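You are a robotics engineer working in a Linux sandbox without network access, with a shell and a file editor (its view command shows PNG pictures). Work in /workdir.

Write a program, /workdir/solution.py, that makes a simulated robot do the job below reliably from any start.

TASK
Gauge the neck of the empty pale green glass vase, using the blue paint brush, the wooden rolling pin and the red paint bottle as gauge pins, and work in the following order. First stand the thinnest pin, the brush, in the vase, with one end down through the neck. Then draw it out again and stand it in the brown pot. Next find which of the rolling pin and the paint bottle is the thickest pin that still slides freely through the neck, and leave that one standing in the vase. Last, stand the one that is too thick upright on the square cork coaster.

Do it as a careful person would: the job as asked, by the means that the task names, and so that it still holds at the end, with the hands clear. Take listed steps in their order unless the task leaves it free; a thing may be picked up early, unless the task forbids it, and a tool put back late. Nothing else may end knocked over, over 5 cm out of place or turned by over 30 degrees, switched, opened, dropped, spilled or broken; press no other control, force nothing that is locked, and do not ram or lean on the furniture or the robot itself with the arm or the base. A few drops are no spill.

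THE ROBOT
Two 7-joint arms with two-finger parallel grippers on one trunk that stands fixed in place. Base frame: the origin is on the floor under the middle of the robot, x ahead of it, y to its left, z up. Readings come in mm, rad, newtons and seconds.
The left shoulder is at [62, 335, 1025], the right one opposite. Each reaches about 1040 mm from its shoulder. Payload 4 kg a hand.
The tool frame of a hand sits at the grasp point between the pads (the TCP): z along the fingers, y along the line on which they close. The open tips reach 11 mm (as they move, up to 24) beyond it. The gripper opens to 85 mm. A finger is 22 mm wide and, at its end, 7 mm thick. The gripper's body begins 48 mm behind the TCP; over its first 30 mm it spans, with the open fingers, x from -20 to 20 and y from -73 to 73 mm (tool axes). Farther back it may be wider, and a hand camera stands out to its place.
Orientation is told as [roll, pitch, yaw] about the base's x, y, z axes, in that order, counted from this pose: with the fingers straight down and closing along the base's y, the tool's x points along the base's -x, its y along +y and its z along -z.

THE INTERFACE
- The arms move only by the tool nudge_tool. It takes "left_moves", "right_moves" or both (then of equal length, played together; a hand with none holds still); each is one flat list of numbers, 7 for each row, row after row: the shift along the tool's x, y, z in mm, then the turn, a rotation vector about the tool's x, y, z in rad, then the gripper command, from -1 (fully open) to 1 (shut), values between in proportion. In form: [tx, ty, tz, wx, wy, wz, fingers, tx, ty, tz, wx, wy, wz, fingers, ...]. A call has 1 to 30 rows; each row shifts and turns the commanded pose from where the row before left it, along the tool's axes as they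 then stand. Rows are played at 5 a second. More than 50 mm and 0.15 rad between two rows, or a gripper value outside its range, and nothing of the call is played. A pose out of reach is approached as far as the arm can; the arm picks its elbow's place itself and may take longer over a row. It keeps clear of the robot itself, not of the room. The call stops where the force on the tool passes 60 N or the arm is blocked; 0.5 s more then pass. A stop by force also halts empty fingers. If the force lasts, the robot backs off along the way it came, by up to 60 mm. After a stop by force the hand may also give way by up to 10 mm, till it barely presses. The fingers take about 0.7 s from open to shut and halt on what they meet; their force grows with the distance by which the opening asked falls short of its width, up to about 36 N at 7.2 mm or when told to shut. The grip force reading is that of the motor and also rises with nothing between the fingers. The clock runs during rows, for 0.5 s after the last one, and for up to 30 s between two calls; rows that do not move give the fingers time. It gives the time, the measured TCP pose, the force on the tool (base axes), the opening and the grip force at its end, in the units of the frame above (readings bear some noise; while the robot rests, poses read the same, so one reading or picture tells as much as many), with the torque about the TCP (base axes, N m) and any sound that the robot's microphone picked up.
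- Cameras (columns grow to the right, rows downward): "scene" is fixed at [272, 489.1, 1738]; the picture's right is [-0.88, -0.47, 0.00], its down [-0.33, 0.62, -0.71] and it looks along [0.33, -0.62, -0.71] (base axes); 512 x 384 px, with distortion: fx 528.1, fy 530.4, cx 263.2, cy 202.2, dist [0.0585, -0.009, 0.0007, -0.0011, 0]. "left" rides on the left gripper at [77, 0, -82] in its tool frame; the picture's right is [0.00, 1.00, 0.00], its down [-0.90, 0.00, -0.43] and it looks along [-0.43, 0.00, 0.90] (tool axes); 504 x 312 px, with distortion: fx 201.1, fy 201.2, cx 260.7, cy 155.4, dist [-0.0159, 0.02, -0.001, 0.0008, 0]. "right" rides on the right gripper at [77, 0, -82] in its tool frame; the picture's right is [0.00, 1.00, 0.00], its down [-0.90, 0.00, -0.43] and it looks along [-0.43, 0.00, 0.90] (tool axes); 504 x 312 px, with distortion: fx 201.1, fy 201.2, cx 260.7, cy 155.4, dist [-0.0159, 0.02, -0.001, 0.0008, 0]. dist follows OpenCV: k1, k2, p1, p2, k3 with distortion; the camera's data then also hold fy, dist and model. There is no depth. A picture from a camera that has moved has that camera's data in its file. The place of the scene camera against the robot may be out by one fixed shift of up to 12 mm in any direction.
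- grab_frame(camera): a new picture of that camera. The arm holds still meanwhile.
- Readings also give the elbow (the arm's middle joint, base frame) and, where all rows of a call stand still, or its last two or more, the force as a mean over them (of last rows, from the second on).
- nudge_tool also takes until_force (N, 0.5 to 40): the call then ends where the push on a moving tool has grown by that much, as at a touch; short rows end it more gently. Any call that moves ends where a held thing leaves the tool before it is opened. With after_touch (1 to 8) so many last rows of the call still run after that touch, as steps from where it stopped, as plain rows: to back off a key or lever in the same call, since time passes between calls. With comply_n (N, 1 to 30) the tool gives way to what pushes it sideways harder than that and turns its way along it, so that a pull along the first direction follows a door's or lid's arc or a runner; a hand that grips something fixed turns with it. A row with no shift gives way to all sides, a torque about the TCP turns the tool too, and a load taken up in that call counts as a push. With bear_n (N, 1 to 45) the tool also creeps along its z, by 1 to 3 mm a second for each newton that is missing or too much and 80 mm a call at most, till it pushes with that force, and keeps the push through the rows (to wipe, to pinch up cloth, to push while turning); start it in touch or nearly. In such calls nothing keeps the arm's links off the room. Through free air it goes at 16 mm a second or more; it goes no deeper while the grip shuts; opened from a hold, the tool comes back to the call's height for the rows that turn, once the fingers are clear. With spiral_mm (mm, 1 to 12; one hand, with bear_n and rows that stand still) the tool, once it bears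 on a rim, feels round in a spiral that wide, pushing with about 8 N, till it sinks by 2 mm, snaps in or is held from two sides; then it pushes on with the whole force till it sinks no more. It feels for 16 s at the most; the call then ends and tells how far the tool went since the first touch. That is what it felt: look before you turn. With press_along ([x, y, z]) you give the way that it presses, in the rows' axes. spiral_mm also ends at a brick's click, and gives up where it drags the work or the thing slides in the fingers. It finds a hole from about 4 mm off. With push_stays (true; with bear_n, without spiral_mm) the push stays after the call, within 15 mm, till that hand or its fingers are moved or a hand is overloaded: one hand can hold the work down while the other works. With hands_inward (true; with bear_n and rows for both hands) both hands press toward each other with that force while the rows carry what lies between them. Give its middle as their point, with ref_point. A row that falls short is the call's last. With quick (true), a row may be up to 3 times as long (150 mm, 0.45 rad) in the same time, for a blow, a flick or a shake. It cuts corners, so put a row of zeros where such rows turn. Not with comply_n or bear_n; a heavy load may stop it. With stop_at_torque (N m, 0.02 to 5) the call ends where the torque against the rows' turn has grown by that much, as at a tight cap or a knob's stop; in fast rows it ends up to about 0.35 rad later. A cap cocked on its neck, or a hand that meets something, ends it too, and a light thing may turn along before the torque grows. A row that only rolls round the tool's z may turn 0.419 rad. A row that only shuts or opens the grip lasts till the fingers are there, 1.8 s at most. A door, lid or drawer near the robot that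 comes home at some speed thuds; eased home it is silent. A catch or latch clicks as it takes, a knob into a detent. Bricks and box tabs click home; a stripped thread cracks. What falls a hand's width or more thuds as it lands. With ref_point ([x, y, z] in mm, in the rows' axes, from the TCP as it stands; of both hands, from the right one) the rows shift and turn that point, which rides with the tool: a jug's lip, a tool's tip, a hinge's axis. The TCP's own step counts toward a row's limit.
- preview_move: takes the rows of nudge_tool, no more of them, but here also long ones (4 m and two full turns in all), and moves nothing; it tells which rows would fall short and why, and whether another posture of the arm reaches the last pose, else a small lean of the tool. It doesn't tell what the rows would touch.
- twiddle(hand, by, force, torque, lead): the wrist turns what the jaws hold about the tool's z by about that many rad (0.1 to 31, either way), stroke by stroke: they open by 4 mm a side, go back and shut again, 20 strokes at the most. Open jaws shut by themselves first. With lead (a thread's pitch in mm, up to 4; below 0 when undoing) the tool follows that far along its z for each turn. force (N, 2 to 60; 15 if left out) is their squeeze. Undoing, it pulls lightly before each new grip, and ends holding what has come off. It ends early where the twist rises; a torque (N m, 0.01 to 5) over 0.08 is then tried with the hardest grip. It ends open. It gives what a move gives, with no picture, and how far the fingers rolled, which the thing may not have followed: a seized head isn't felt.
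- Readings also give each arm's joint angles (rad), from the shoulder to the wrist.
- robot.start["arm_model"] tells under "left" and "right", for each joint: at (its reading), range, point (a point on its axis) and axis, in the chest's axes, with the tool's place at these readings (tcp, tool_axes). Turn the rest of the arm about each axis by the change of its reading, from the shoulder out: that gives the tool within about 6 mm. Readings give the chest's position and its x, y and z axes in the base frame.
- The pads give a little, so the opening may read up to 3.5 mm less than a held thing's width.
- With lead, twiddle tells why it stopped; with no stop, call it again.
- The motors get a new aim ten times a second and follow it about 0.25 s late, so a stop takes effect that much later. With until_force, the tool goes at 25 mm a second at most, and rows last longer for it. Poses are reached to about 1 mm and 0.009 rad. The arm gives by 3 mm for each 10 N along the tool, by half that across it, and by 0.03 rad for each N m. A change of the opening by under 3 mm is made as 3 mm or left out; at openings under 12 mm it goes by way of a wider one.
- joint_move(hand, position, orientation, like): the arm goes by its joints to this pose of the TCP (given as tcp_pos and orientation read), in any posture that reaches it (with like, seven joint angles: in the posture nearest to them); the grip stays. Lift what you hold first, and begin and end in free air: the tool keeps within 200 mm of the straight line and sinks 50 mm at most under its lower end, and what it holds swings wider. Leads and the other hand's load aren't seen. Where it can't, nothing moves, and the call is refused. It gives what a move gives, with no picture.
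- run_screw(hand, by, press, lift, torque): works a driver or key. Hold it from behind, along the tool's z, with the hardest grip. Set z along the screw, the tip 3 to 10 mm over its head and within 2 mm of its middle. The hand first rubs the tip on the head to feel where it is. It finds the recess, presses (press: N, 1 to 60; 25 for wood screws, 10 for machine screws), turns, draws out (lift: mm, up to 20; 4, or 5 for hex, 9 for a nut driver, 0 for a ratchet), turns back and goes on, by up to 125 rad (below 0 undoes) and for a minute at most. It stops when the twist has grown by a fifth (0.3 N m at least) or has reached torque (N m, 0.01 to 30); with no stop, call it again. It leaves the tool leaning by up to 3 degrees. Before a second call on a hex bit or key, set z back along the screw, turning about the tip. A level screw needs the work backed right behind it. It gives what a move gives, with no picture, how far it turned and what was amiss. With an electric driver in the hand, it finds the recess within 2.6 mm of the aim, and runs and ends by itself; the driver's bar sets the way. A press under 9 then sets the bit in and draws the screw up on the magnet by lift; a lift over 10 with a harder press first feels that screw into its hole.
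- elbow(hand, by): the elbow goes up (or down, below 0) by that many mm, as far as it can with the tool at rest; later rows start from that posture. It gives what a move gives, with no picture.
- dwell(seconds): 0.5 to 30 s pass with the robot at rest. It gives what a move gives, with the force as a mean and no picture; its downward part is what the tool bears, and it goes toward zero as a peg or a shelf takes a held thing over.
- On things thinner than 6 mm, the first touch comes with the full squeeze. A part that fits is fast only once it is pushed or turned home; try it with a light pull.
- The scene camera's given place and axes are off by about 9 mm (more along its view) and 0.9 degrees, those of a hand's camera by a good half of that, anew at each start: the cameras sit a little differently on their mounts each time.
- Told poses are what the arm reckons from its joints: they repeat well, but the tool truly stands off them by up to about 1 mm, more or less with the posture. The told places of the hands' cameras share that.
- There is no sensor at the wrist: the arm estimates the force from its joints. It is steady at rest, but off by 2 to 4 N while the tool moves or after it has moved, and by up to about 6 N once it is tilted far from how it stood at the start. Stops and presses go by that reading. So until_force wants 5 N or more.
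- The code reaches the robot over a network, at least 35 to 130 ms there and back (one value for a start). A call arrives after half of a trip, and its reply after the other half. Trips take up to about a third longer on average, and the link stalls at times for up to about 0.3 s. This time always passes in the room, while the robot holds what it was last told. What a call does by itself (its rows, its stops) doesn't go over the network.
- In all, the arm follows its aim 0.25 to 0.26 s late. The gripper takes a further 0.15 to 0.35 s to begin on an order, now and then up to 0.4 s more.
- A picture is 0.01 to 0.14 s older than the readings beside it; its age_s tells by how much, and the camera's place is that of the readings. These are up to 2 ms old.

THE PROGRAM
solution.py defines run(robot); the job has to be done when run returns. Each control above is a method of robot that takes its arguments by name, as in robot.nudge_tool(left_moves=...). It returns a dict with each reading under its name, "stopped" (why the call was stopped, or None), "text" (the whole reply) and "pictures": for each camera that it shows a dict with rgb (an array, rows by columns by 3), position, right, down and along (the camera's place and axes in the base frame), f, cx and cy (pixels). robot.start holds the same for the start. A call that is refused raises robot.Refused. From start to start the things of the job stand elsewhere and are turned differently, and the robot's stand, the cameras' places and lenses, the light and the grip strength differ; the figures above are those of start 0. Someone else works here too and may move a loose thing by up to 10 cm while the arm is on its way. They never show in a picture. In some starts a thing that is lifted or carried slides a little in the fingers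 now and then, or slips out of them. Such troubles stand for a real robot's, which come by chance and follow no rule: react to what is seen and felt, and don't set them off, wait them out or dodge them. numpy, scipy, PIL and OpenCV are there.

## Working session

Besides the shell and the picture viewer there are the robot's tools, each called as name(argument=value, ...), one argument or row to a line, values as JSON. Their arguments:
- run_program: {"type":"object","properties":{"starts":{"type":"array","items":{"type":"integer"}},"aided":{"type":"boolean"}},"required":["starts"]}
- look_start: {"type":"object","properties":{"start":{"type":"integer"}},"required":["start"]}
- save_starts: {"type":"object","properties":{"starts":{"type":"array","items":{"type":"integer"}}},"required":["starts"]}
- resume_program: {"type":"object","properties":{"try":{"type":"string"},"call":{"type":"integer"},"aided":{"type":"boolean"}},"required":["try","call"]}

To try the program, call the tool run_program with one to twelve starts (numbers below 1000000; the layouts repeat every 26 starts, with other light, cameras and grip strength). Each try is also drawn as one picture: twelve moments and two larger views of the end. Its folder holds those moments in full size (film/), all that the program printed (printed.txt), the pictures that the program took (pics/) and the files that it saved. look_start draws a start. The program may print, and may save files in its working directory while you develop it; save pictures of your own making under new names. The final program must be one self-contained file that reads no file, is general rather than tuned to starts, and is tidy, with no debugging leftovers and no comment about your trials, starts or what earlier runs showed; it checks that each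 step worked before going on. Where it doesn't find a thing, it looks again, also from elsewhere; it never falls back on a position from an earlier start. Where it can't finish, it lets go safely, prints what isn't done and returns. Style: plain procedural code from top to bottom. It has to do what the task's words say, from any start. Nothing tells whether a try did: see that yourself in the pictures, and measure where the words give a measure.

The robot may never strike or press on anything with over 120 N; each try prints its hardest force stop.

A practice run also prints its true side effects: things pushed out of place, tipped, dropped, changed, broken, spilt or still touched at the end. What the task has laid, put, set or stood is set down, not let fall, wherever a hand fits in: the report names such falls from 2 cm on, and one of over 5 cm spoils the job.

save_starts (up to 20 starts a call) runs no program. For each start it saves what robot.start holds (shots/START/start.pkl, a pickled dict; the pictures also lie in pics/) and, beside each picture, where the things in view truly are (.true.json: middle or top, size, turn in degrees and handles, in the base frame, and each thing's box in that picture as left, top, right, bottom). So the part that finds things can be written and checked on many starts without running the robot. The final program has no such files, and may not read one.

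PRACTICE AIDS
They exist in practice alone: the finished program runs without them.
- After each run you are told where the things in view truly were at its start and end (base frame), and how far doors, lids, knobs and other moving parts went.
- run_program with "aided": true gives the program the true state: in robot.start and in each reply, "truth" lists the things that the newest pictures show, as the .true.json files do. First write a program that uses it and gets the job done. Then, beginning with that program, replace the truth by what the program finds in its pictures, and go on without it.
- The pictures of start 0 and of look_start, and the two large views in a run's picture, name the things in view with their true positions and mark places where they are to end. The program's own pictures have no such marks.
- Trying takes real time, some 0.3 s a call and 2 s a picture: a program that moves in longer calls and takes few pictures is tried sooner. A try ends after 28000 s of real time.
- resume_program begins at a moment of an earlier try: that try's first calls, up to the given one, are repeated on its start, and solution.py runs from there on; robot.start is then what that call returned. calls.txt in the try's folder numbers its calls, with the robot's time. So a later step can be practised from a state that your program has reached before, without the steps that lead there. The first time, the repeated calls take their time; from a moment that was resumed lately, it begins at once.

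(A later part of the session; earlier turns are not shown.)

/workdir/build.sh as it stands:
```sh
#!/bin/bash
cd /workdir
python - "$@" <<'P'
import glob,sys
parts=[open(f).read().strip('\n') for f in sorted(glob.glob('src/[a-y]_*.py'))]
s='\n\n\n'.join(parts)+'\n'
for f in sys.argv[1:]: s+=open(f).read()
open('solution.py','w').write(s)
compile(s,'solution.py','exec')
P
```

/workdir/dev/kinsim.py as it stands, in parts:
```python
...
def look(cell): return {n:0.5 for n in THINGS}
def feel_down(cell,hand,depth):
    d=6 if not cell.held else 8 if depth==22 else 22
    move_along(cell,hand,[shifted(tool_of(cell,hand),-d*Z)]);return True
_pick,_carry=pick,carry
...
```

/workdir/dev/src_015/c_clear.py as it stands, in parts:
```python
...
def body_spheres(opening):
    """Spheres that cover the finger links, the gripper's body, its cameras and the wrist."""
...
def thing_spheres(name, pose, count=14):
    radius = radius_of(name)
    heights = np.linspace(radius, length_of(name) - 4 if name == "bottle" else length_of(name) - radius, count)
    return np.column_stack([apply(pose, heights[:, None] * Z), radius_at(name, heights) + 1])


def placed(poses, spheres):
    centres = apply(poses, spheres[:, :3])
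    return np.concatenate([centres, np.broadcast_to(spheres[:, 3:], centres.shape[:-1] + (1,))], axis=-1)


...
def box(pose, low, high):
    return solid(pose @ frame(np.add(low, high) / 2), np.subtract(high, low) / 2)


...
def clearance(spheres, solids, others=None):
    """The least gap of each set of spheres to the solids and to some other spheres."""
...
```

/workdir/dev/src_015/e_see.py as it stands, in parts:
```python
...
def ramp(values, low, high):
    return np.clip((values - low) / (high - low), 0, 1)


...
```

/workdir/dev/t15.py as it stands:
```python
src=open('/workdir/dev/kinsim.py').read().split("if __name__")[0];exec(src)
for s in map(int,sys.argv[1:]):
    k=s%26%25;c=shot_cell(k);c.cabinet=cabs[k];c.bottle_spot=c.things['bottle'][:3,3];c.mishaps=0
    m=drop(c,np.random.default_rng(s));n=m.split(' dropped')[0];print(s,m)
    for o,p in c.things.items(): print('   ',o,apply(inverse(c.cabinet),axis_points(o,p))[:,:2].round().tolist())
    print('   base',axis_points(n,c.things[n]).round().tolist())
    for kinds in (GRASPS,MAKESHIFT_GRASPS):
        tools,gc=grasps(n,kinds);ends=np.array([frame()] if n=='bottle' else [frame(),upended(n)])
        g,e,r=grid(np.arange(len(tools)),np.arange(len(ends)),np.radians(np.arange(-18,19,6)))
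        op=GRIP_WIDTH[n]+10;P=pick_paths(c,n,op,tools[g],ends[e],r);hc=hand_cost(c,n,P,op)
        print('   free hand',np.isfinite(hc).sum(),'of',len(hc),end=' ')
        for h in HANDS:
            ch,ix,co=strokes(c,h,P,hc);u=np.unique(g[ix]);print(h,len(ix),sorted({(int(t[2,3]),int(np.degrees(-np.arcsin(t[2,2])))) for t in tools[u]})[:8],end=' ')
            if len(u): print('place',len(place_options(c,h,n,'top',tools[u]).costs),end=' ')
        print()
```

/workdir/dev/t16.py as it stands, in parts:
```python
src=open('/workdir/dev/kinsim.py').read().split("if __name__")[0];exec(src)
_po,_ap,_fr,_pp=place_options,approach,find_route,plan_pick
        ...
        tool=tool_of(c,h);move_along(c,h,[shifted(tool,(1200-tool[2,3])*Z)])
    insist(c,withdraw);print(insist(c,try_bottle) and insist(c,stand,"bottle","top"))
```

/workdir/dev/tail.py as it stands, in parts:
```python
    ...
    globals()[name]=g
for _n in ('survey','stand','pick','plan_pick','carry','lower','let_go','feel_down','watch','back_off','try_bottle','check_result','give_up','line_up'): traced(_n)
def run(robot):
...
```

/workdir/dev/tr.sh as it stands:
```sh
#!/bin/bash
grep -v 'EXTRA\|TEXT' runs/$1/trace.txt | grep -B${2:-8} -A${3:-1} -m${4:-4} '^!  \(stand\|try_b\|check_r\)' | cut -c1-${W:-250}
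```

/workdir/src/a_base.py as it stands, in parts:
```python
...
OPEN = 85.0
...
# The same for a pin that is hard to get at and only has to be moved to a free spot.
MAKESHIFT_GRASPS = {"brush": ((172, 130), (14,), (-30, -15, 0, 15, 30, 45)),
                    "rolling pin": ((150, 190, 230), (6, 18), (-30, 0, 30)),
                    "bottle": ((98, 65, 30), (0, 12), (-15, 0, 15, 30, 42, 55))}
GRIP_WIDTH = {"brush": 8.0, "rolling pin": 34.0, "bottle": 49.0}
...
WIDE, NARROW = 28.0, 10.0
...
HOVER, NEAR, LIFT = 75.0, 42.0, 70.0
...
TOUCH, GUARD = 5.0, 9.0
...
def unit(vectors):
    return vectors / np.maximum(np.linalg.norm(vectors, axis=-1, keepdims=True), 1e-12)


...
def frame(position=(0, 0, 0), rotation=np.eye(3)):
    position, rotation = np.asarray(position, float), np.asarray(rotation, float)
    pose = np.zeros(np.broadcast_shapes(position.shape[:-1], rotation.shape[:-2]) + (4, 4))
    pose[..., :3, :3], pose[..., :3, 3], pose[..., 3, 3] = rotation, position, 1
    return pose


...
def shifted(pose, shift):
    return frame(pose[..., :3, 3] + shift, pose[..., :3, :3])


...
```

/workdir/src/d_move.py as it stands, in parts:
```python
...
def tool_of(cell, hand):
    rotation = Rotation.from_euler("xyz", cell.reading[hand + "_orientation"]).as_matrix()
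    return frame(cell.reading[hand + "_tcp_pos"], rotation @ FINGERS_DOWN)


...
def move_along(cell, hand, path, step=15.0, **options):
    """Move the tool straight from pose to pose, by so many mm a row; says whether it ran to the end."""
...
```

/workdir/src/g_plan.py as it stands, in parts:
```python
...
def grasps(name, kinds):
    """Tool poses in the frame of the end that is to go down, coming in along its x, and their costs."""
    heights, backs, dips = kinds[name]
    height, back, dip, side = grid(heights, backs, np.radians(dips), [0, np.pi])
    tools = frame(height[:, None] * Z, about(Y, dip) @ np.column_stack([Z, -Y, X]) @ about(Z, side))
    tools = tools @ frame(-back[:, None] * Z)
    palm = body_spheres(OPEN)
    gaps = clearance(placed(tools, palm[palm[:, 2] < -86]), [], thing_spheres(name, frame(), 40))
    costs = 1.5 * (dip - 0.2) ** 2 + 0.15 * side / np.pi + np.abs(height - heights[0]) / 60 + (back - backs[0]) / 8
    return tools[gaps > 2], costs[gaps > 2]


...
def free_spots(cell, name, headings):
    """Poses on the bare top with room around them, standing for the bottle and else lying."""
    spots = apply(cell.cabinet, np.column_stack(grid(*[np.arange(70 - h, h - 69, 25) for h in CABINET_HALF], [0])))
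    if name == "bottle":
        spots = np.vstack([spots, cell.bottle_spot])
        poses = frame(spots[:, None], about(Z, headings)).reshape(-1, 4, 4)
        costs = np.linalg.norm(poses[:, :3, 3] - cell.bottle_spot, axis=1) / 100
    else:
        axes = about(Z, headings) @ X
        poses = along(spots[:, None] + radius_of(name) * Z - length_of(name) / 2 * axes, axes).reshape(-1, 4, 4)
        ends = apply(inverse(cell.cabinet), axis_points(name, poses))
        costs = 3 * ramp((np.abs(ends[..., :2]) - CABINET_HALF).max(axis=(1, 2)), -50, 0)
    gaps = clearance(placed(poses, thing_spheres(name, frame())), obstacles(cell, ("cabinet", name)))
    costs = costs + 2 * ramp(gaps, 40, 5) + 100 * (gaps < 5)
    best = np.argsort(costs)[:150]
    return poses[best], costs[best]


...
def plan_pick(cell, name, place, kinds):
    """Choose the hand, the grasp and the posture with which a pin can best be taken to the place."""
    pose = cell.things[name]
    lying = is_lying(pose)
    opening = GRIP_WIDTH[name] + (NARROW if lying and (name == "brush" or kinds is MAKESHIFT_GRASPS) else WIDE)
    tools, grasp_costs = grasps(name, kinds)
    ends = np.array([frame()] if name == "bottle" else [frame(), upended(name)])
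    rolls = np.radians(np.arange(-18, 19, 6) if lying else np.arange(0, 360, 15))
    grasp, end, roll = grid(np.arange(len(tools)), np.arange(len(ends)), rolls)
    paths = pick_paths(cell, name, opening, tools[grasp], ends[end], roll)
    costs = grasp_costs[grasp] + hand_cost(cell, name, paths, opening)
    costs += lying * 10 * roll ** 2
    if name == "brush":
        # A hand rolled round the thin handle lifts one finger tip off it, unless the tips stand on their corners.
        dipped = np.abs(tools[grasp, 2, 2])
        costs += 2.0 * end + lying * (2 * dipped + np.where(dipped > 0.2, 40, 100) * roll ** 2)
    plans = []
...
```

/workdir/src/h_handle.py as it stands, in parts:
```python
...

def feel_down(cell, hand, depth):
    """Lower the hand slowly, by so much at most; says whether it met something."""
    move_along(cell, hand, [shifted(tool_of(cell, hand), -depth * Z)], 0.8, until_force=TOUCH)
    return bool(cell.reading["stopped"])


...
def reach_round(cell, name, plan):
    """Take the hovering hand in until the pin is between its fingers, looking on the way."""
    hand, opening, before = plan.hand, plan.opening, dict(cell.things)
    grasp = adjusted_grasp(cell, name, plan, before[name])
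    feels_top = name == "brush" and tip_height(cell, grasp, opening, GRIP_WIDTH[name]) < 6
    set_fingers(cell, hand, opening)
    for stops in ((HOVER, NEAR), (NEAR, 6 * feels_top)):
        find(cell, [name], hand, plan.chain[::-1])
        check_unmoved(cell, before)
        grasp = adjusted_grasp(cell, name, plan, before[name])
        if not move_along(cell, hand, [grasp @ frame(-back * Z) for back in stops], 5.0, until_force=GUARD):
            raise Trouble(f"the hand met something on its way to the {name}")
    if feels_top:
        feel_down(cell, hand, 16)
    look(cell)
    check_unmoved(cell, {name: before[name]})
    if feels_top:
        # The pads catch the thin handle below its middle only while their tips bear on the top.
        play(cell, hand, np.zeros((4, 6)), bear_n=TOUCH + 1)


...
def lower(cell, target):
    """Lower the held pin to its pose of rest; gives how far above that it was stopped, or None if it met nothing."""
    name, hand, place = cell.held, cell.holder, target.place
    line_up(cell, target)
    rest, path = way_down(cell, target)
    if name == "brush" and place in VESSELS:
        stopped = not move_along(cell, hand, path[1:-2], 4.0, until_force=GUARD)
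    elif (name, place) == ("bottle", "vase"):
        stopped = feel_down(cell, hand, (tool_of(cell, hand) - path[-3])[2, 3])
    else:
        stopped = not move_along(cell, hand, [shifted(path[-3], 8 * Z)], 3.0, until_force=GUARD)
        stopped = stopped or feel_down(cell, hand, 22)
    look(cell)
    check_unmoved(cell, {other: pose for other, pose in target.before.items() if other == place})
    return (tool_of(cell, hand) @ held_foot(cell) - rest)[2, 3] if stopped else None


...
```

```bash
cd /workdir; python - <<'E'
def sub(f,a,b,n=1):
    s=open(f).read(); assert s.count(a)>=1,(f,a); assert n!=1 or s.count(a)==1,(f,a,s.count(a)); open(f,'w').write(s.replace(a,b))
A,D,L,G,H,I=['src/'+x for x in('a_base.py','d_move.py','f_look.py','g_plan.py','h_handle.py','i_job.py')]
sub(G,'''    costs = costs + 2 * ramp(gaps, 40, 5) + 100 * (gaps < 5)
    best = np.argsort(costs)[:150]
    return poses[best], costs[best]
''','''    poses, costs = poses[gaps > 5], (costs + 2 * ramp(gaps, 40, 5))[gaps > 5]
    chosen = np.union1d(np.argsort(costs)[:120], cell.dice.permutation(len(costs))[:200])
    return poses[chosen], costs[chosen]
''')
sub(G,'''    opening = GRIP_WIDTH[name] + (NARROW if lying and (name == "brush" or kinds is MAKESHIFT_GRASPS) else WIDE)
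''','''    makeshift = kinds is MAKESHIFT_GRASPS
    opening = GRIP_WIDTH[name] + (NARROW if lying and (name == "brush" or makeshift) else WIDE)
''')
sub(G,'''    rolls = np.radians(np.arange(-18, 19, 6) if lying else np.arange(0, 360, 15))
''','''    most_roll = 39 if makeshift and name != "brush" else 18
    rolls = np.radians(np.linspace(-most_roll, most_roll, 7) if lying else np.arange(0, 360, 15))
''')
sub(H,'''def feel_down(cell, hand, depth):
    """Lower the hand slowly, by so much at most; says whether it met something."""
    move_along(cell, hand, [shifted(tool_of(cell, hand), -depth * Z)], 0.8, until_force=TOUCH)
''','''def feel(cell, hand, shift):
    """Move the hand slowly, by this shift at most; says whether it met something."""
    move_along(cell, hand, [shifted(tool_of(cell, hand), shift)], 0.8, until_force=TOUCH)
''')
sub(H,"feel_down(cell, hand, 16)","feel(cell, hand, 20 * grasp[:3, 2])")
sub(H,"feel_down(cell, hand, (tool_of(cell, hand) - path[-3])[2, 3])","feel(cell, hand, (path[-3] - tool_of(cell, hand))[2, 3] * Z)")
sub(H,"feel_down(cell, hand, 22)","feel(cell, hand, -22 * Z)")
sub(H,"(NEAR, 6 * feels_top)","(NEAR, 7 * feels_top)")
sub('dev/tail.py',"'feel_down'","'feel','make_room','grip'")
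sub('dev/kinsim.py','''def feel_down(cell,hand,depth):
    d=6 if not cell.held else 8 if depth==22 else 22
    move_along(cell,hand,[shifted(tool_of(cell,hand),-d*Z)]);return True''','''def feel(cell,hand,shift):
    d=7 if not cell.held else 8 if shift[2]==-22 else 22
    move_along(cell,hand,[shifted(tool_of(cell,hand),d*unit(shift))]);return True''')
E
sed -i 's/^if __name__==.__main__.:/TRIES=5\n&/' dev/kinsim.py
export OMP_NUM_THREADS=1 OPENBLAS_NUM_THREADS=1; timeout 560 python dev/kinsim.py 111 122 124 136 159 $(seq 186 205) > dev/k1.txt 2>&1 & timeout 560 python dev/kinsim.py 161 169 171 182 $(seq 206 230) > dev/k2.txt 2>&1; wait; cat dev/k1.txt dev/k2.txt | cut -c1-170 | grep -v 'OK [0-9]*s $'; cat dev/k1.txt dev/k2.txt | wc -l
```

```text
111 brush dropped gap 1 at [253. -77.] FAIL 49s the brush could not be reached. | the brush could not be reached. | the brush could not be reached. | the brush could not 
188 brush dropped gap 1 at [124.  68.] OK 19s the brush could not be reached.
189 brush dropped gap 8 at [-48. 107.] FAIL 41s the brush could not be reached. | the brush could not be reached. | the brush could not be reached. | the brush could not 
191 brush dropped gap 19 at [260.  63.] FAIL 3s the brush could not be reached. | the brush could not be reached. | the brush could not be reached. | the brush could not 
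192 bottle dropped gap 2 at [97. 15.] FAIL 205s the bottle could not be reached. | the bottle could not be carried to the top as it was held. | the bottle could not be ca
161 bottle dropped gap 10 at [ 131. -138.] FAIL 11s the bottle could not be carried to the top as it was held. | the bottle could not be carried to the top as it was held
169 bottle dropped gap 2 at [-76. 119.] OK 44s the bottle could not be carried to the top as it was held.
171 bottle dropped gap 1 at [-70.  38.] FAIL 7s the brush could not be reached. | the brush could not be reached. | the brush could not be reached. | the brush could not 
182 bottle dropped gap 0 at [-98.  -8.] FAIL 5s the bottle could not be carried to the top as it was held. | the bottle could not be carried to the top as it was held. | 
210 brush dropped gap 19 at [200.  63.] FAIL 12s the brush could not be reached. | the brush could not be reached. | the brush could not be reached. | the brush could not
216 bottle dropped gap 1 at [-170.   57.] FAIL 7s the bottle could not be reached. | the bottle could not be reached. | the bottle could not be reached. | the bottle coul
222 brush dropped gap 5 at [201. 136.] FAIL 35s the brush could not be reached. | the brush could not be reached. | the brush could not be reached. | the brush could not 
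224 bottle dropped gap 7 at [169.  24.] OK 48s the bottle could not be carried to the top as it was held. | the bottle could not be carried to the top as it was held.
225 bottle dropped gap 1 at [221. 108.] OK 94s the bottle could not be carried to the top as it was held. | the bottle could not be carried to the top as it was held. | t
46
```

```bash
cd /workdir; export OMP_NUM_THREADS=1 OPENBLAS_NUM_THREADS=1; python dev/t15.py 189 191 210 222 2>&1 | cut -c1-200 & python dev/t16.py 161 182 > dev/k2.txt 2>&1; wait; cut -c1-200 dev/k2.txt | uniq -c
```

```text
189 brush dropped gap 8 at [-48. 107.]
    brush [[-135.0, 31.0], [39.0, 182.0]]
    rolling pin [[51.0, -121.0], [51.0, 159.0]]
    bottle [[198.0, -112.0], [198.0, -112.0]]
    coaster [[144.0, 43.0], [144.0, 43.0]]
    pot [[-193.0, -16.0], [-193.0, -16.0]]
    vase [[-119.0, 119.0], [-119.0, 119.0]]
   base [[655.0, 69.0, 934.0], [885.0, 53.0, 934.0]]
   free hand 35 of 224 left 0 [] right 0 [] 
   free hand 49 of 336 left 0 [] right 0 [] 
191 brush dropped gap 19 at [260.  63.]
    brush [[235.0, 175.0], [284.0, -50.0]]
    rolling pin [[50.0, -121.0], [50.0, 159.0]]
    bottle [[111.0, -125.0], [111.0, -125.0]]
    coaster [[143.0, 124.0], [143.0, 124.0]]
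    vase [[-185.0, 64.0], [-185.0, 64.0]]
    pot [[-243.0, -134.0], [-243.0, -134.0]]
   base [[948.0, -91.0, 934.0], [824.0, -284.0, 934.0]]
   free hand 24 of 224 left 0 [] right 0 [] 
   free hand 32 of 336 left 0 [] right 0 [] 
210 brush dropped gap 19 at [200.  63.]
    brush [[146.0, -39.0], [254.0, 165.0]]
    rolling pin [[171.0, 178.0], [-106.0, 134.0]]
    bottle [[122.0, -73.0], [122.0, -73.0]]
    coaster [[6.0, -22.0], [6.0, -22.0]]
    pot [[-222.0, -136.0], [-222.0, -136.0]]
    vase [[-216.0, 87.0], [-216.0, 87.0]]
   base [[805.0, -179.0, 934.0], [1025.0, -112.0, 934.0]]
   free hand 68 of 224 left 0 [] right 0 [] 
   free hand 104 of 336 left 0 [] right 0 [] 
222 brush dropped gap 5 at [201. 136.]
    brush [[101.0, 193.0], [302.0, 80.0]]
    rolling pin [[56.0, -73.0], [36.0, 206.0]]
    bottle [[183.0, 100.0], [183.0, 100.0]]
    coaster [[251.0, -38.0], [251.0, -38.0]]
    pot [[-222.0, -80.0], [-222.0, -80.0]]
    vase [[-116.0, 59.0], [-116.0, 59.0]]
   base [[866.0, 87.0, 934.0], [928.0, -134.0, 934.0]]
   free hand 8 of 224 left 0 [] right 0 [] 
   free hand 7 of 336 left 0 [] right 0 [] 
      1 161 bottle dropped gap 10 at [ 131. -138.]
      1  plan bottle vase [('right', 1.4, [0.0, 0.0, 98.0], 0, 0), ('right', 1.4, [0.0, 0.0, 98.0], 0, 6)]
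      1   approach right True 
      1   options vase 32 [-0. -0. 98.] -0.0
      1   approach right True 
      1 The bottle is too thick: the neck stops it 14 mm down.
      1   options top 180 [-0. -0. 98.] -0.0
      1   approach right True 
      1 True
      1 182 bottle dropped gap 0 at [-98.  -8.]
      1  plan bottle vase [('left', 3.0, [0.0, 0.0, 98.0], 0, 6), ('right', 3.3, [0.0, 0.0, 98.0], 0, 0)]
      1   approach left True 
      1   options vase 6 [-4. -0. 98.] 0.0
      1   approach left True 
      1 The bottle is too thick: the neck stops it 14 mm down.
      1   options top 0 [-4. -0. 98.] 0.0
      1 Mishap: the bottle could not be carried to the top as it was held.
      1   options top 0 [-4. -0. 98.] 0.0
      1 Mishap: the bottle could not be carried to the top as it was held.
      1 False
```

```bash
cd /workdir; python - <<'E'
def sub(f,a,b,n=1):
    s=open(f).read(); assert s.count(a)>=1,(f,a); assert n!=1 or s.count(a)==1,(f,a,s.count(a)); open(f,'w').write(s.replace(a,b))
A,D,L,G,H,I=['src/'+x for x in('a_base.py','d_move.py','f_look.py','g_plan.py','h_handle.py','i_job.py')]
sub(A,'(14,), (-30, -15, 0, 15, 30, 45)),\n                    "rolling pin": ((150, 190, 230), (6, 18), (-30, 0, 30)),','(14,), (-60, -45, -30, -15, 0, 15, 30, 45, 60)),\n                    "rolling pin": ((150, 190, 230), (6, 18), (-50, -25, 0, 25, 50)),')
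sub(G,'''    palm = body_spheres(OPEN)
    gaps = clearance(placed(tools, palm[palm[:, 2] < -86]), [], thing_spheres(name, frame(), 40))
''','''    body = body_spheres(OPEN)
    palm = placed(tools, body[(body[:, 2] < -86) & (body[:, 2] > -200)])
    footing = [box(frame(), (-500, -500, -500), (500, 500, 0))] if name == "bottle" else []
    gaps = clearance(palm, footing, thing_spheres(name, frame(), 40))
''')
E
sed -i 's/print(insist(c,try_bottle) and insist(c,stand,"bottle","top"))/print(all(insist(c,*st) for st in [(stand,"brush","vase"),(stand,"brush","pot"),(try_bottle,),(stand,"bottle","top"),(stand,"rolling pin","vase"),(stand,"bottle","coaster")]))/; s/TRIES=2/TRIES=3/' dev/t16.py
export OMP_NUM_THREADS=1 OPENBLAS_NUM_THREADS=1; timeout 400 python dev/t16.py 161 182 > dev/k2.txt 2>&1 & timeout 400 python dev/kinsim.py 111 189 191 210 222 224 225 2>&1 | cut -c1-150; wait; cut -c1-200 dev/k2.txt | grep -v 'approach.*True' | uniq -c
```

```text
111 brush dropped gap 1 at [253. -77.] FAIL 36s the brush could not be reached. | the brush could not be reached. | the brush could not be reached. | 
189 brush dropped gap 8 at [-48. 107.] FAIL 40s the brush could not be reached. | the brush could not be reached. | the brush could not be reached. | 
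191 brush dropped gap 19 at [260.  63.] FAIL 3s the brush could not be reached. | the brush could not be reached. | the brush could not be reached. | 
210 brush dropped gap 19 at [200.  63.] OK 14s the brush could not be reached. | the brush could not be carried to the vase as it was held.
222 brush dropped gap 5 at [201. 136.] FAIL 38s the brush could not be reached. | the brush could not be reached. | the brush could not be reached. | 
224 bottle dropped gap 7 at [169.  24.] OK 34s 
225 bottle dropped gap 1 at [221. 108.] FAIL 16s the bottle could not be reached. | the bottle could not be reached. | the bottle could not be reached
      1 161 bottle dropped gap 10 at [ 131. -138.]
      1  plan brush vase [('left', 3.2, [-14.0, 0.0, 172.0], 0, 0), ('right', 3.3, [-14.0, 0.0, 172.0], 0, 0)]
      1   options vase 56 [-21.  -0. 172.] 0.0
      1  plan brush pot [('left', 3.4, [-14.0, 0.0, 176.0], 14, 0), ('right', 3.5, [-14.0, 0.0, 174.0], 7, 119)]
      1   options pot 39 [-14.  -0. 176.] 15.0
      1  plan bottle vase [('right', 1.7, [0.0, 0.0, 98.0], 0, 0), ('right', 1.7, [0.0, 0.0, 98.0], 0, 6)]
      1   options vase 15 [-0. -0. 98.] -0.0
      1 The bottle is too thick: the neck stops it 14 mm down.
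      1   options top 151 [-0. -0. 98.] -0.0
      1  plan rolling pin vase [('right', 1.3, [-6.0, 0.0, 177.0], 14, 0), ('left', 1.3, [-5.0, 0.0, 178.0], 29, 6)]
      1   options vase 22 [-12.  -0. 178.] 15.0
      1  plan bottle coaster [('right', 2.2, [0.0, 0.0, 98.0], 0, 0), ('right', 2.5, [0.0, 0.0, 98.0], 0, 345)]
      1   options coaster 5 [-0. -0. 98.] -0.0
      1 True
      1 182 bottle dropped gap 0 at [-98.  -8.]
      1  plan brush vase [('left', 7.2, [-14.0, 0.0, 168.0], -14, -12), ('left', 7.4, [-14.0, 0.0, 168.0], -14, -12)]
      1   options vase 10 [-26.  -0. 165.] -15.0
      1  plan brush pot [('right', 3.9, [-12.0, 0.0, 179.0], 29, 90), ('right', 4.0, [-14.0, 0.0, 174.0], 7, 14)]
      1   options pot 94 [-12.  -0. 179.] 30.0
      1  plan bottle vase [('left', 3.8, [0.0, 0.0, 98.0], 14, 18), ('left', 3.9, [0.0, 0.0, 98.0], 14, 12)]
      1   options vase 16 [-12.   0. 101.] 15.0
      1 The bottle is too thick: the neck stops it 14 mm down.
      1   options top 56 [-12.   0. 101.] 15.0
      1  plan rolling pin vase [('right', 2.6, [-6.0, 0.0, 177.0], 14, 18), ('right', 2.6, [-6.0, 0.0, 177.0], 14, 18)]
      1   options vase 16 [-19.   0. 180.] 15.0
      1  plan bottle coaster [('right', 1.2, [0.0, 0.0, 98.0], 29, 330), ('right', 1.2, [0.0, 0.0, 98.0], 29, 330)]
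      1   options coaster 19 [-0. -0. 98.] 30.0
      1 True
```

```bash
cd /workdir; export OMP_NUM_THREADS=1 OPENBLAS_NUM_THREADS=1; timeout 500 python dev/kinsim.py $(seq 0 12) > dev/k1.txt 2>&1 & timeout 500 python dev/kinsim.py $(seq 13 24) > dev/k2.txt 2>&1; wait; cat dev/k1.txt dev/k2.txt | cut -c1-150 | tr '\n' ';'; ./build.sh dev/tail.py; rm -rf dev/src_017; cp -r src dev/src_017
```

```text
0  OK 24s ;1  OK 10s ;2  OK 9s ;3  OK 12s ;4  OK 23s ;5  OK 9s ;6  OK 23s ;7  OK 8s ;8  OK 12s ;9  OK 11s ;10  OK 35s ;11  OK 14s ;12  OK 9s ;13  OK 27s ;14  OK 18s ;15  OK 16s ;16  OK 14s ;17  OK 11s ;18  OK 9s ;19  OK 18s ;20  OK 16s ;21  OK 27s ;22  OK 45s ;23  OK 16s ;24  OK 15s ;
```

run_program(
  starts=[15,17,22,23,24,25,26,27,28,29,30,31],
  aided=true,
)

```text
start 15: the program ran to its end; ended at 503 s after 350 calls; force stops 0; side effects: none; picture: runs/017_start15/film.png
truly, at the start (base frame, mm): paint brush middle [660.0, 86.0, 934.0], turned 41.0 degrees; daisy vase top [526.0, 124.0, 935.0], turned -54.0 degrees; pinch pot top [511.0, -23.0, 935.0], turned 159.0 degrees; rolling pin middle [655.0, -25.0, 947.0], turned -134.0 degrees; paint bottle middle [891.0, -165.0, 1016.0], turned 92.0 degrees; cork coaster middle [829.0, -12.0, 932.0], turned 116.0 degrees; daisy vase middle [526.0, 124.0, 998.0], turned -54.0 degrees; glazed pot middle [511.0, -23.0, 965.0], turned 159.0 degrees; bunch of daisies middle [729.0, 459.0, 948.0], turned -45.0 degrees
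truly, at the end (base frame, mm): paint brush middle [557.0, -24.0, 1030.0], turned 0.0 degrees; daisy vase top [526.0, 124.0, 935.0], turned -54.0 degrees; pinch pot top [511.0, -23.0, 935.0], turned 159.0 degrees; rolling pin middle [525.0, 124.0, 1075.0], turned 78.0 degrees; paint bottle middle [830.0, -11.0, 1020.0], turned 116.0 degrees; cork coaster middle [829.0, -12.0, 932.0], turned 116.0 degrees; daisy vase middle [526.0, 124.0, 998.0], turned -54.0 degrees; glazed pot middle [511.0, -23.0, 965.0], turned 159.0 degrees
Done: find the things.
Done: stand the brush in the vase.
Done: draw the brush out and stand it in the pot.
The bottle is too thick: the neck stops it 14 mm down.
Done: try the bottle in the neck.
Done: put the bottle aside.
Mishap: the rolling pin slipped out of the fingers.
Done: slide the rolling pin through the neck and leave it in the vase.
Done: stand the bottle on the coaster.
Done: check the result with the hands clear.

start 17: the program ran to its end; ended at 544 s after 366 calls; force stops 0; side effects: none; picture: runs/017_start17/film.png
truly, at the start (base frame, mm): paint brush middle [709.0, -71.0, 934.0], turned -135.0 degrees; daisy vase top [641.0, 180.0, 935.0], turned 46.0 degrees; pinch pot top [553.0, -71.0, 935.0], turned 100.0 degrees; rolling pin middle [742.0, -106.0, 947.0], turned 45.0 degrees; paint bottle middle [706.0, -303.0, 1016.0], turned 168.0 degrees; cork coaster middle [777.0, -186.0, 932.0], turned -144.0 degrees; glazed pot middle [553.0, -71.0, 965.0], turned 100.0 degrees; daisy vase middle [641.0, 180.0, 998.0], turned 46.0 degrees
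truly, at the end (base frame, mm): paint brush middle [578.0, -31.0, 1028.0], turned 60.0 degrees; daisy vase top [641.0, 180.0, 935.0], turned 46.0 degrees; pinch pot top [553.0, -71.0, 935.0], turned 100.0 degrees; rolling pin middle [641.0, 179.0, 1075.0], turned 53.0 degrees; paint bottle middle [854.0, -213.0, 1020.0], turned -164.0 degrees; cork coaster middle [855.0, -212.0, 932.0], turned -141.0 degrees; glazed pot middle [553.0, -71.0, 965.0], turned 100.0 degrees; daisy vase middle [641.0, 180.0, 998.0], turned 46.0 degrees
Done: find the things.
Done: stand the brush in the vase.
Done: draw the brush out and stand it in the pot.
Mishap: the rolling pin has moved.
Mishap: the rolling pin has moved.
The bottle is too thick: the neck stops it 15 mm down.
Done: try the bottle in the neck.
Done: put the bottle aside.
Mishap: the rolling pin slipped out of the fingers.
Done: slide the rolling pin through the neck and leave it in the vase.
Done: stand the bottle on the coaster.
Done: check the result with the hands clear.

start 22: the program ran to its end; ended at 514 s after 345 calls; force stops 0; side effects: none; picture: runs/017_start22/film.png
truly, at the start (base frame, mm): paint brush middle [498.0, -23.0, 934.0], turned 66.0 degrees; daisy vase top [556.0, 183.0, 935.0], turned 91.0 degrees; pinch pot top [411.0, 29.0, 935.0], turned 135.0 degrees; rolling pin middle [712.0, -114.0, 947.0], turned 123.0 degrees; paint bottle middle [727.0, -250.0, 1016.0], turned 132.0 degrees; cork coaster middle [827.0, -80.0, 932.0], turned -136.0 degrees; daisy vase middle [556.0, 183.0, 998.0], turned 91.0 degrees; glazed pot middle [411.0, 29.0, 965.0], turned 135.0 degrees; bunch of daisies middle [659.0, 459.0, 948.0], turned -45.0 degrees
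truly, at the end (base frame, mm): paint brush middle [389.0, 69.0, 1029.0], turned 121.0 degrees; daisy vase top [557.0, 183.0, 935.0], turned 91.0 degrees; pinch pot top [411.0, 29.0, 935.0], turned 135.0 degrees; rolling pin middle [557.0, 182.0, 1075.0], turned -137.0 degrees; paint bottle middle [826.0, -81.0, 1020.0], turned 159.0 degrees; cork coaster middle [827.0, -80.0, 932.0], turned -136.0 degrees; glazed pot middle [411.0, 29.0, 965.0], turned 135.0 degrees; daisy vase middle [557.0, 183.0, 998.0], turned 91.0 degrees
Done: find the things.
Done: stand the brush in the vase.
Done: draw the brush out and stand it in the pot.
The bottle is too thick: the neck stops it 11 mm down.
Done: try the bottle in the neck.
Done: put the bottle aside.
Mishap: the rolling pin slipped out of the fingers.
Done: slide the rolling pin through the neck and leave it in the vase.
Done: stand the bottle on the coaster.
Done: check the result with the hands clear.

start 23: the program ran to its end; ended at 496 s after 324 calls; force stops 0; side effects: none; picture: runs/017_start23/film.png
truly, at the start (base frame, mm): paint brush middle [643.0, 64.0, 934.0], turned 45.0 degrees; daisy vase top [562.0, 248.0, 935.0], turned -153.0 degrees; pinch pot top [510.0, 124.0, 935.0], turned 66.0 degrees; rolling pin middle [757.0, 68.0, 947.0], turned -140.0 degrees; paint bottle middle [798.0, -206.0, 1016.0], turned 61.0 degrees; cork coaster middle [930.0, 4.0, 932.0], turned -119.0 degrees; daisy vase middle [562.0, 248.0, 998.0], turned -153.0 degrees; glazed pot middle [510.0, 124.0, 965.0], turned 66.0 degrees
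truly, at the end (base frame, mm): paint brush middle [555.0, 128.0, 1029.0], turned 5.0 degrees; daisy vase top [562.0, 248.0, 935.0], turned -153.0 degrees; pinch pot top [510.0, 124.0, 935.0], turned 66.0 degrees; rolling pin middle [562.0, 248.0, 1075.0], turned -42.0 degrees; paint bottle middle [931.0, 4.0, 1020.0], turned 96.0 degrees; cork coaster middle [930.0, 4.0, 932.0], turned -119.0 degrees; daisy vase middle [562.0, 248.0, 998.0], turned -153.0 degrees; glazed pot middle [510.0, 124.0, 965.0], turned 66.0 degrees
Done: find the things.
Done: stand the brush in the vase.
Done: draw the brush out and stand it in the pot.
The bottle is too thick: the neck stops it 14 mm down.
Done: try the bottle in the neck.
Done: put the bottle aside.
Done: slide the rolling pin through the neck and leave it in the vase.
Done: stand the bottle on the coaster.
Done: check the result with the hands clear.

start 24: the program ran to its end; ended at 478 s after 319 calls; force stops 0; side effects: none; picture: runs/017_start24/film.png
truly, at the start (base frame, mm): paint brush middle [572.0, 7.0, 934.0], turned -143.0 degrees; daisy vase top [561.0, 162.0, 935.0], turned 58.0 degrees; pinch pot top [516.0, 51.0, 935.0], turned -47.0 degrees; rolling pin middle [781.0, -163.0, 947.0], turned -45.0 degrees; paint bottle middle [767.0, -281.0, 1016.0], turned 107.0 degrees; cork coaster middle [738.0, 118.0, 932.0], turned 30.0 degrees; daisy vase middle [561.0, 162.0, 998.0], turned 58.0 degrees; glazed pot middle [516.0, 51.0, 965.0], turned -47.0 degrees; bunch of daisies middle [729.0, 460.0, 948.0], turned -45.0 degrees
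truly, at the end (base frame, mm): paint brush middle [563.0, 49.0, 1027.0], turned -2.0 degrees; daisy vase top [561.0, 162.0, 935.0], turned 58.0 degrees; pinch pot top [516.0, 51.0, 935.0], turned -47.0 degrees; rolling pin middle [562.0, 162.0, 1075.0], turned -147.0 degrees; paint bottle middle [739.0, 117.0, 1020.0], turned -160.0 degrees; cork coaster middle [738.0, 118.0, 932.0], turned 30.0 degrees; glazed pot middle [516.0, 51.0, 965.0], turned -47.0 degrees
Done: find the things.
Done: stand the brush in the vase.
Done: draw the brush out and stand it in the pot.
The bottle is too thick: the neck stops it 13 mm down.
Done: try the bottle in the neck.
Done: put the bottle aside.
Done: slide the rolling pin through the neck and leave it in the vase.
Done: stand the bottle on the coaster.
Done: check the result with the hands clear.

start 25: the simulator could not run this start; take another

start 26: the program ran to its end; ended at 515 s after 354 calls; force stops 0; side effects: none; picture: runs/017_start26/film.png
truly, at the start (base frame, mm): paint brush middle [686.0, -14.0, 934.0], turned -143.0 degrees; daisy vase top [510.0, 98.0, 935.0], turned -116.0 degrees; pinch pot top [525.0, -130.0, 935.0], turned 143.0 degrees; rolling pin middle [764.0, -126.0, 947.0], turned -124.0 degrees; paint bottle middle [806.0, -280.0, 1016.0], turned -137.0 degrees; cork coaster middle [919.0, -138.0, 932.0], turned 57.0 degrees; daisy vase middle [510.0, 98.0, 998.0], turned -116.0 degrees; glazed pot middle [525.0, -130.0, 965.0], turned 143.0 degrees
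truly, at the end (base frame, mm): paint brush middle [570.0, -130.0, 1029.0], turned -1.0 degrees; daisy vase top [510.0, 99.0, 935.0], turned -116.0 degrees; pinch pot top [525.0, -130.0, 935.0], turned 143.0 degrees; rolling pin middle [508.0, 99.0, 1075.0], turned 3.0 degrees; paint bottle middle [919.0, -137.0, 1020.0], turned -127.0 degrees; cork coaster middle [919.0, -138.0, 932.0], turned 57.0 degrees; daisy vase middle [510.0, 99.0, 998.0], turned -116.0 degrees; glazed pot middle [525.0, -130.0, 965.0], turned 143.0 degrees
Done: find the things.
Done: stand the brush in the vase.
Done: draw the brush out and stand it in the pot.
The bottle is too thick: the neck stops it 13 mm down.
Done: try the bottle in the neck.
Done: put the bottle aside.
Done: slide the rolling pin through the neck and leave it in the vase.
Mishap: the bottle could not be reached.
Mishap: the bottle slipped out of the fingers.
Done: stand the bottle on the coaster.
Done: check the result with the hands clear.

start 27: the program ran to its end; ended at 445 s after 311 calls; force stops 0; side effects: none; picture: runs/017_start27/film.png
truly, at the start (base frame, mm): paint brush middle [610.0, -58.0, 934.0], turned -124.0 degrees; daisy vase top [571.0, 179.0, 935.0], turned -12.0 degrees; pinch pot top [474.0, 40.0, 935.0], turned 178.0 degrees; rolling pin middle [648.0, -113.0, 947.0], turned -139.0 degrees; paint bottle middle [740.0, -275.0, 1016.0], turned 169.0 degrees; cork coaster middle [828.0, -147.0, 932.0], turned -170.0 degrees; glazed pot middle [474.0, 40.0, 965.0], turned 178.0 degrees; daisy vase middle [571.0, 179.0, 998.0], turned -12.0 degrees
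truly, at the end (base frame, mm): paint brush middle [427.0, 39.0, 1027.0], turned -180.0 degrees; daisy vase top [571.0, 179.0, 935.0], turned -12.0 degrees; pinch pot top [474.0, 40.0, 935.0], turned 178.0 degrees; rolling pin middle [571.0, 178.0, 1075.0], turned 111.0 degrees; paint bottle middle [829.0, -146.0, 1020.0], turned -176.0 degrees; cork coaster middle [828.0, -147.0, 932.0], turned -170.0 degrees; glazed pot middle [474.0, 40.0, 965.0], turned 178.0 degrees; daisy vase middle [571.0, 179.0, 998.0], turned -12.0 degrees
Done: find the things.
Done: stand the brush in the vase.
Done: draw the brush out and stand it in the pot.
The bottle is too thick: the neck stops it 13 mm down.
Done: try the bottle in the neck.
Done: put the bottle aside.
Done: slide the rolling pin through the neck and leave it in the vase.
Done: stand the bottle on the coaster.
Done: check the result with the hands clear.

start 28: the program ran to its end; ended at 596 s after 393 calls; force stops 0; side effects: none; picture: runs/017_start28/film.png
truly, at the start (base frame, mm): paint brush middle [650.0, 9.0, 934.0], turned -148.0 degrees; daisy vase top [638.0, 166.0, 935.0], turned -55.0 degrees; rolling pin middle [862.0, 39.0, 947.0], turned 144.0 degrees; paint bottle middle [764.0, -186.0, 1016.0], turned 177.0 degrees; cork coaster middle [718.0, -68.0, 932.0], turned 34.0 degrees; glazed pot middle [476.0, 12.0, 965.0], turned -177.0 degrees; daisy vase middle [638.0, 166.0, 998.0], turned -55.0 degrees
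truly, at the end (base frame, mm): paint brush middle [455.0, -28.0, 1029.0], turned -120.0 degrees; daisy vase top [634.0, 170.0, 935.0], turned -51.0 degrees; pinch pot top [476.0, 12.0, 935.0], turned -177.0 degrees; rolling pin middle [633.0, 171.0, 1075.0], turned -45.0 degrees; paint bottle middle [718.0, -67.0, 1020.0], turned -174.0 degrees; cork coaster middle [718.0, -68.0, 932.0], turned 34.0 degrees; daisy vase middle [634.0, 170.0, 998.0], turned -51.0 degrees; glazed pot middle [476.0, 12.0, 965.0], turned -177.0 degrees; bunch of daisies middle [729.0, 460.0, 948.0], turned -45.0 degrees; party plan card middle [551.0, 552.0, 748.0], turned -45.0 degrees
Done: find the things.
Done: stand the brush in the vase.
Done: draw the brush out and stand it in the pot.
Mishap: the bottle slipped out of the fingers.
The bottle is too thick: the neck stops it 12 mm down.
Done: try the bottle in the neck.
Done: put the bottle aside.
Mishap: the rolling pin has moved.
Mishap: the rolling pin slipped out of the fingers.
Done: slide the rolling pin through the neck and leave it in the vase.
Done: stand the bottle on the coaster.
Done: check the result with the hands clear.

start 29: the program ran to its end; ended at 491 s after 332 calls; force stops 0; side effects: none; picture: runs/017_start29/film.png
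truly, at the start (base frame, mm): paint brush middle [678.0, -162.0, 933.0], turned -47.0 degrees; daisy vase top [663.0, 258.0, 935.0], turned -162.0 degrees; pinch pot top [487.0, 131.0, 935.0], turned 131.0 degrees; rolling pin middle [760.0, 73.0, 947.0], turned 82.0 degrees; paint bottle middle [951.0, -46.0, 1016.0], turned -131.0 degrees; cork coaster middle [799.0, -169.0, 932.0], turned -23.0 degrees; glazed pot middle [487.0, 131.0, 965.0], turned 131.0 degrees; daisy vase middle [663.0, 258.0, 998.0], turned -162.0 degrees
truly, at the end (base frame, mm): paint brush middle [463.0, 169.0, 1029.0], turned 122.0 degrees; daisy vase top [663.0, 258.0, 935.0], turned -162.0 degrees; pinch pot top [488.0, 130.0, 935.0], turned 131.0 degrees; rolling pin middle [662.0, 258.0, 1075.0], turned -36.0 degrees; paint bottle middle [799.0, -169.0, 1020.0], turned -153.0 degrees; cork coaster middle [799.0, -169.0, 932.0], turned -23.0 degrees; glazed pot middle [488.0, 130.0, 965.0], turned 131.0 degrees; daisy vase middle [663.0, 258.0, 998.0], turned -162.0 degrees
Done: find the things.
Done: stand the brush in the vase.
Done: draw the brush out and stand it in the pot.
The bottle is too thick: the neck stops it 14 mm down.
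Done: try the bottle in the neck.
Done: put the bottle aside.
Done: slide the rolling pin through the neck and leave it in the vase.
Mishap: the rolling pin has moved.
Done: stand the bottle on the coaster.
Done: check the result with the hands clear.

start 30: the program ran to its end; ended at 466 s after 318 calls; force stops 0; side effects: none; picture: runs/017_start30/film.png
truly, at the start (base frame, mm): paint brush middle [664.0, -20.0, 934.0], turned -130.0 degrees; daisy vase top [636.0, 98.0, 935.0], turned -18.0 degrees; pinch pot top [540.0, 26.0, 935.0], turned 64.0 degrees; rolling pin middle [815.0, 85.0, 947.0], turned 126.0 degrees; paint bottle middle [792.0, -254.0, 1016.0], turned -162.0 degrees; cork coaster middle [832.0, -85.0, 932.0], turned -20.0 degrees; glazed pot middle [540.0, 26.0, 965.0], turned 64.0 degrees; daisy vase middle [636.0, 98.0, 998.0], turned -18.0 degrees
truly, at the end (base frame, mm): paint brush middle [562.0, -13.0, 1029.0], turned -59.0 degrees; daisy vase top [636.0, 98.0, 935.0], turned -18.0 degrees; pinch pot top [539.0, 27.0, 935.0], turned 64.0 degrees; rolling pin middle [635.0, 98.0, 1075.0], turned 22.0 degrees; paint bottle middle [832.0, -85.0, 1020.0], turned -137.0 degrees; cork coaster middle [832.0, -85.0, 932.0], turned -20.0 degrees; glazed pot middle [539.0, 27.0, 965.0], turned 64.0 degrees; daisy vase middle [636.0, 98.0, 998.0], turned -18.0 degrees
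Done: find the things.
Done: stand the brush in the vase.
Done: draw the brush out and stand it in the pot.
The bottle is too thick: the neck stops it 16 mm down.
Done: try the bottle in the neck.
Done: put the bottle aside.
Done: slide the rolling pin through the neck and leave it in the vase.
Done: stand the bottle on the coaster.
Done: check the result with the hands clear.

start 31: the program ran to its end; ended at 438 s after 305 calls; force stops 0; side effects: none; picture: runs/017_start31/film.png
truly, at the start (base frame, mm): paint brush middle [608.0, 28.0, 934.0], turned 45.0 degrees; daisy vase top [575.0, 124.0, 935.0], turned -126.0 degrees; pinch pot top [412.0, 112.0, 935.0], turned 124.0 degrees; rolling pin middle [688.0, 29.0, 947.0], turned -131.0 degrees; paint bottle middle [695.0, -114.0, 1016.0], turned -150.0 degrees; cork coaster middle [931.0, -68.0, 932.0], turned -121.0 degrees; glazed pot middle [412.0, 112.0, 965.0], turned 124.0 degrees; daisy vase middle [575.0, 124.0, 998.0], turned -126.0 degrees; bunch of daisies middle [694.0, 495.0, 948.0], turned -45.0 degrees
truly, at the end (base frame, mm): paint brush middle [435.0, 73.0, 1029.0], turned 122.0 degrees; daisy vase top [575.0, 124.0, 935.0], turned -126.0 degrees; pinch pot top [411.0, 112.0, 935.0], turned 124.0 degrees; rolling pin middle [575.0, 125.0, 1075.0], turned -101.0 degrees; paint bottle middle [930.0, -66.0, 1020.0], turned -155.0 degrees; cork coaster middle [931.0, -68.0, 932.0], turned -121.0 degrees; glazed pot middle [411.0, 112.0, 965.0], turned 124.0 degrees; daisy vase middle [575.0, 124.0, 998.0], turned -126.0 degrees
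Done: find the things.
Done: stand the brush in the vase.
Done: draw the brush out and stand it in the pot.
The bottle is too thick: the neck stops it 14 mm down.
Done: try the bottle in the neck.
Done: put the bottle aside.
Done: slide the rolling pin through the neck and leave it in the vase.
Done: stand the bottle on the coaster.
Done: check the result with the hands clear.
```

```bash
cd /workdir; W=330 dev/tr.sh 017_start17 6 1 2 | sed 's/ q .*\]//' ; echo ======; W=330 dev/tr.sh 017_start29 6 1 2 | sed 's/ q .*\]//'; echo =====; W=300 dev/tr.sh 017_start26 32 1 1 | sed 's/ q .*\]//' | grep -v '  #'
```

```text
< watch True
  #152 t248 joint l n0 ufNone [ 637.2 -282.6 1048.5] F [ 4.2 -0.2  1.4] w 85.3 0.1 
  #153 t249 nudge l n1 ufNone [ 637.3 -282.4 1048.1] F [ 4.4 -0.3  1.2] w 77.2 0.0 
  #154 t250 nudge l n2 ufNone [ 637.3 -282.4 1048.1] F [ 4.5 -0.3  1.3] w 77.2 0.0 
LOOK 18 #157 3.9s pot [0,-1,1] s0.88 d0.6 | vas ? s0.88 d0.4 | coa [0,0,1] s0.81 d0.4 | bot [0,-2,1] s0.67 d0.5 t0/0 | rol [-7,-8,-8] s0.84 d2.1 t88/0 | bru [0,-2,1] s0.85 d2.0 t37/84
!  pick the rolling pin has moved
!  try_bottle the rolling pin has moved
> back_off ['left'] # 157
--
  #190 t310 joint r n0 ufNone [ 642.8  180.8 1194.5] F [ 2.7  1.3 -2.6] w 49.1 21.5 
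> lower [] # 190
> line_up [] # 190
LOOK 23 #193 4.2s pot [-1,-1,1] s0.92 d0.4 | vas [0,0,1] s0.91 d0.4 | coa [0,-1,1] s0.97 d0.4 | bot* [0,-1,0] s0.53 d1.3 t0/0 | rol [0,-1,0] s0.93 d1.1 t89/0 | bru [-1,-2,2] s0.88 d4.3 t38/84
!  line_up the rolling pin has moved
!  lower the rolling pin has moved
!  try_bottle the rolling pin has moved
> back_off ['left'] # 193
======
  #270 t414 joint r n0 ufNone [836.  -52.8 990. ] F [-1.5 -1.3 -1.2] w 84.7 0.1 
  #271 t417 joint r n0 ufNone [ 876.8  -45.4 1025.6] F [-1.7 -1.8 -1.9] w 84.7 0.2 
  #272 t418 nudge r n1 ufNone [ 876.7  -45.3 1025.6] F [-1.6 -1.9 -1.9] w 76.6 0.1 
  #273 t419 nudge r n2 ufNone [ 876.7  -45.3 1025.6] F [-1.7 -1.8 -1.9] w 76.6 0.0 
LOOK 39 #276 2.7s pot [-1,0,-2] s0.84 d0.6 | vas [0,0,-2] s0.97 d0.5 | coa UNSEEN [1,0,-2] s0.07 d13.7 | bot [1,0,-2] s0.70 d0.3 t0/0 | rol [4,-10,-7] s0.87 d1.0 t0/90 | bru [1,0,-1] s0.68 d6.0 t38/124
!  pick the rolling pin has moved
!  stand the rolling pin has moved
> back_off ['left'] # 276
=====
LOOK 35 #248 3.4s pot [-1,0,0] s0.93 d0.9 | vas [-1,1,0] s0.96 d0.4 | coa [-1,0,0] s0.99 d0.6 | bot [0,-1,0] s0.88 d0.5 t0/0 | rol* [0,-1,1] s0.93 d0.3 t180/90 | bru [0,-2,0] s0.86 d3.5 t37/72
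> feel ['right'] # 251
< feel True
LOOK 36 #255 2.2s pot [-1,0,0] s0.92 d1.1 | vas [-1,-1,0] s0.97 d0.4 | coa [-1,0,0] s0.97 d0.6 | bot [0,-1,0] s0.92 d0.5 t0/0 | rol* [1,-1,2] s0.78 d0.4 t180/90 | bru [0,-3,0] s0.87 d3.3 t37/72
< lower 1.399032455881752
> let_go [] # 255
LOOK 37 #263 4.0s pot [-1,0,0] s0.88 d0.9 | vas [0,-1,0] s0.93 d0.3 | coa [-1,0,0] s0.97 d0.6 | bot [0,-1,0] s0.92 d0.5 t0/0 | rol [1,0,1] s0.73 d0.5 t180/90 | bru [1,-2,0] s0.90 d1.7 t37/72
> stand ['bottle', 'coaster'] # 263
LOOK 38 #266 4.6s pot [-1,0,0] s0.89 d0.9 | vas [0,-1,0] s0.93 d0.3 | coa [-1,0,0] s0.97 d0.6 | bot [0,-2,0] s0.92 d0.5 t0/0 | rol [0,-1,2] s0.77 d0.5 t180/90 | bru [1,-2,0] s0.90 d1.7 t37/72
> pick ['bottle', 'coaster'] # 266
> plan_pick ['bottle', 'coaster'] # 266
  plan right c1.4 h98 dip-0 up e0 r345
< pick False
> make_room ['bottle'] # 266
> watch ['left'] # 266
< watch True
> watch ['right'] # 268
< watch True
LOOK 39 #273 3.3s pot [0,0,0] s0.76 d0.4 | vas [0,-1,0] s1.00 d0.5 | coa [-1,0,0] s0.96 d0.4 | bot [-1,-1,0] s0.65 d0.4 t0/0 | rol [1,-8,-5] s0.87 d1.0 t0/90 | bru [-1,-1,1] s0.72 d2.0 t37/72
!  stand the bottle could not be reached
> back_off ['left'] # 273
```

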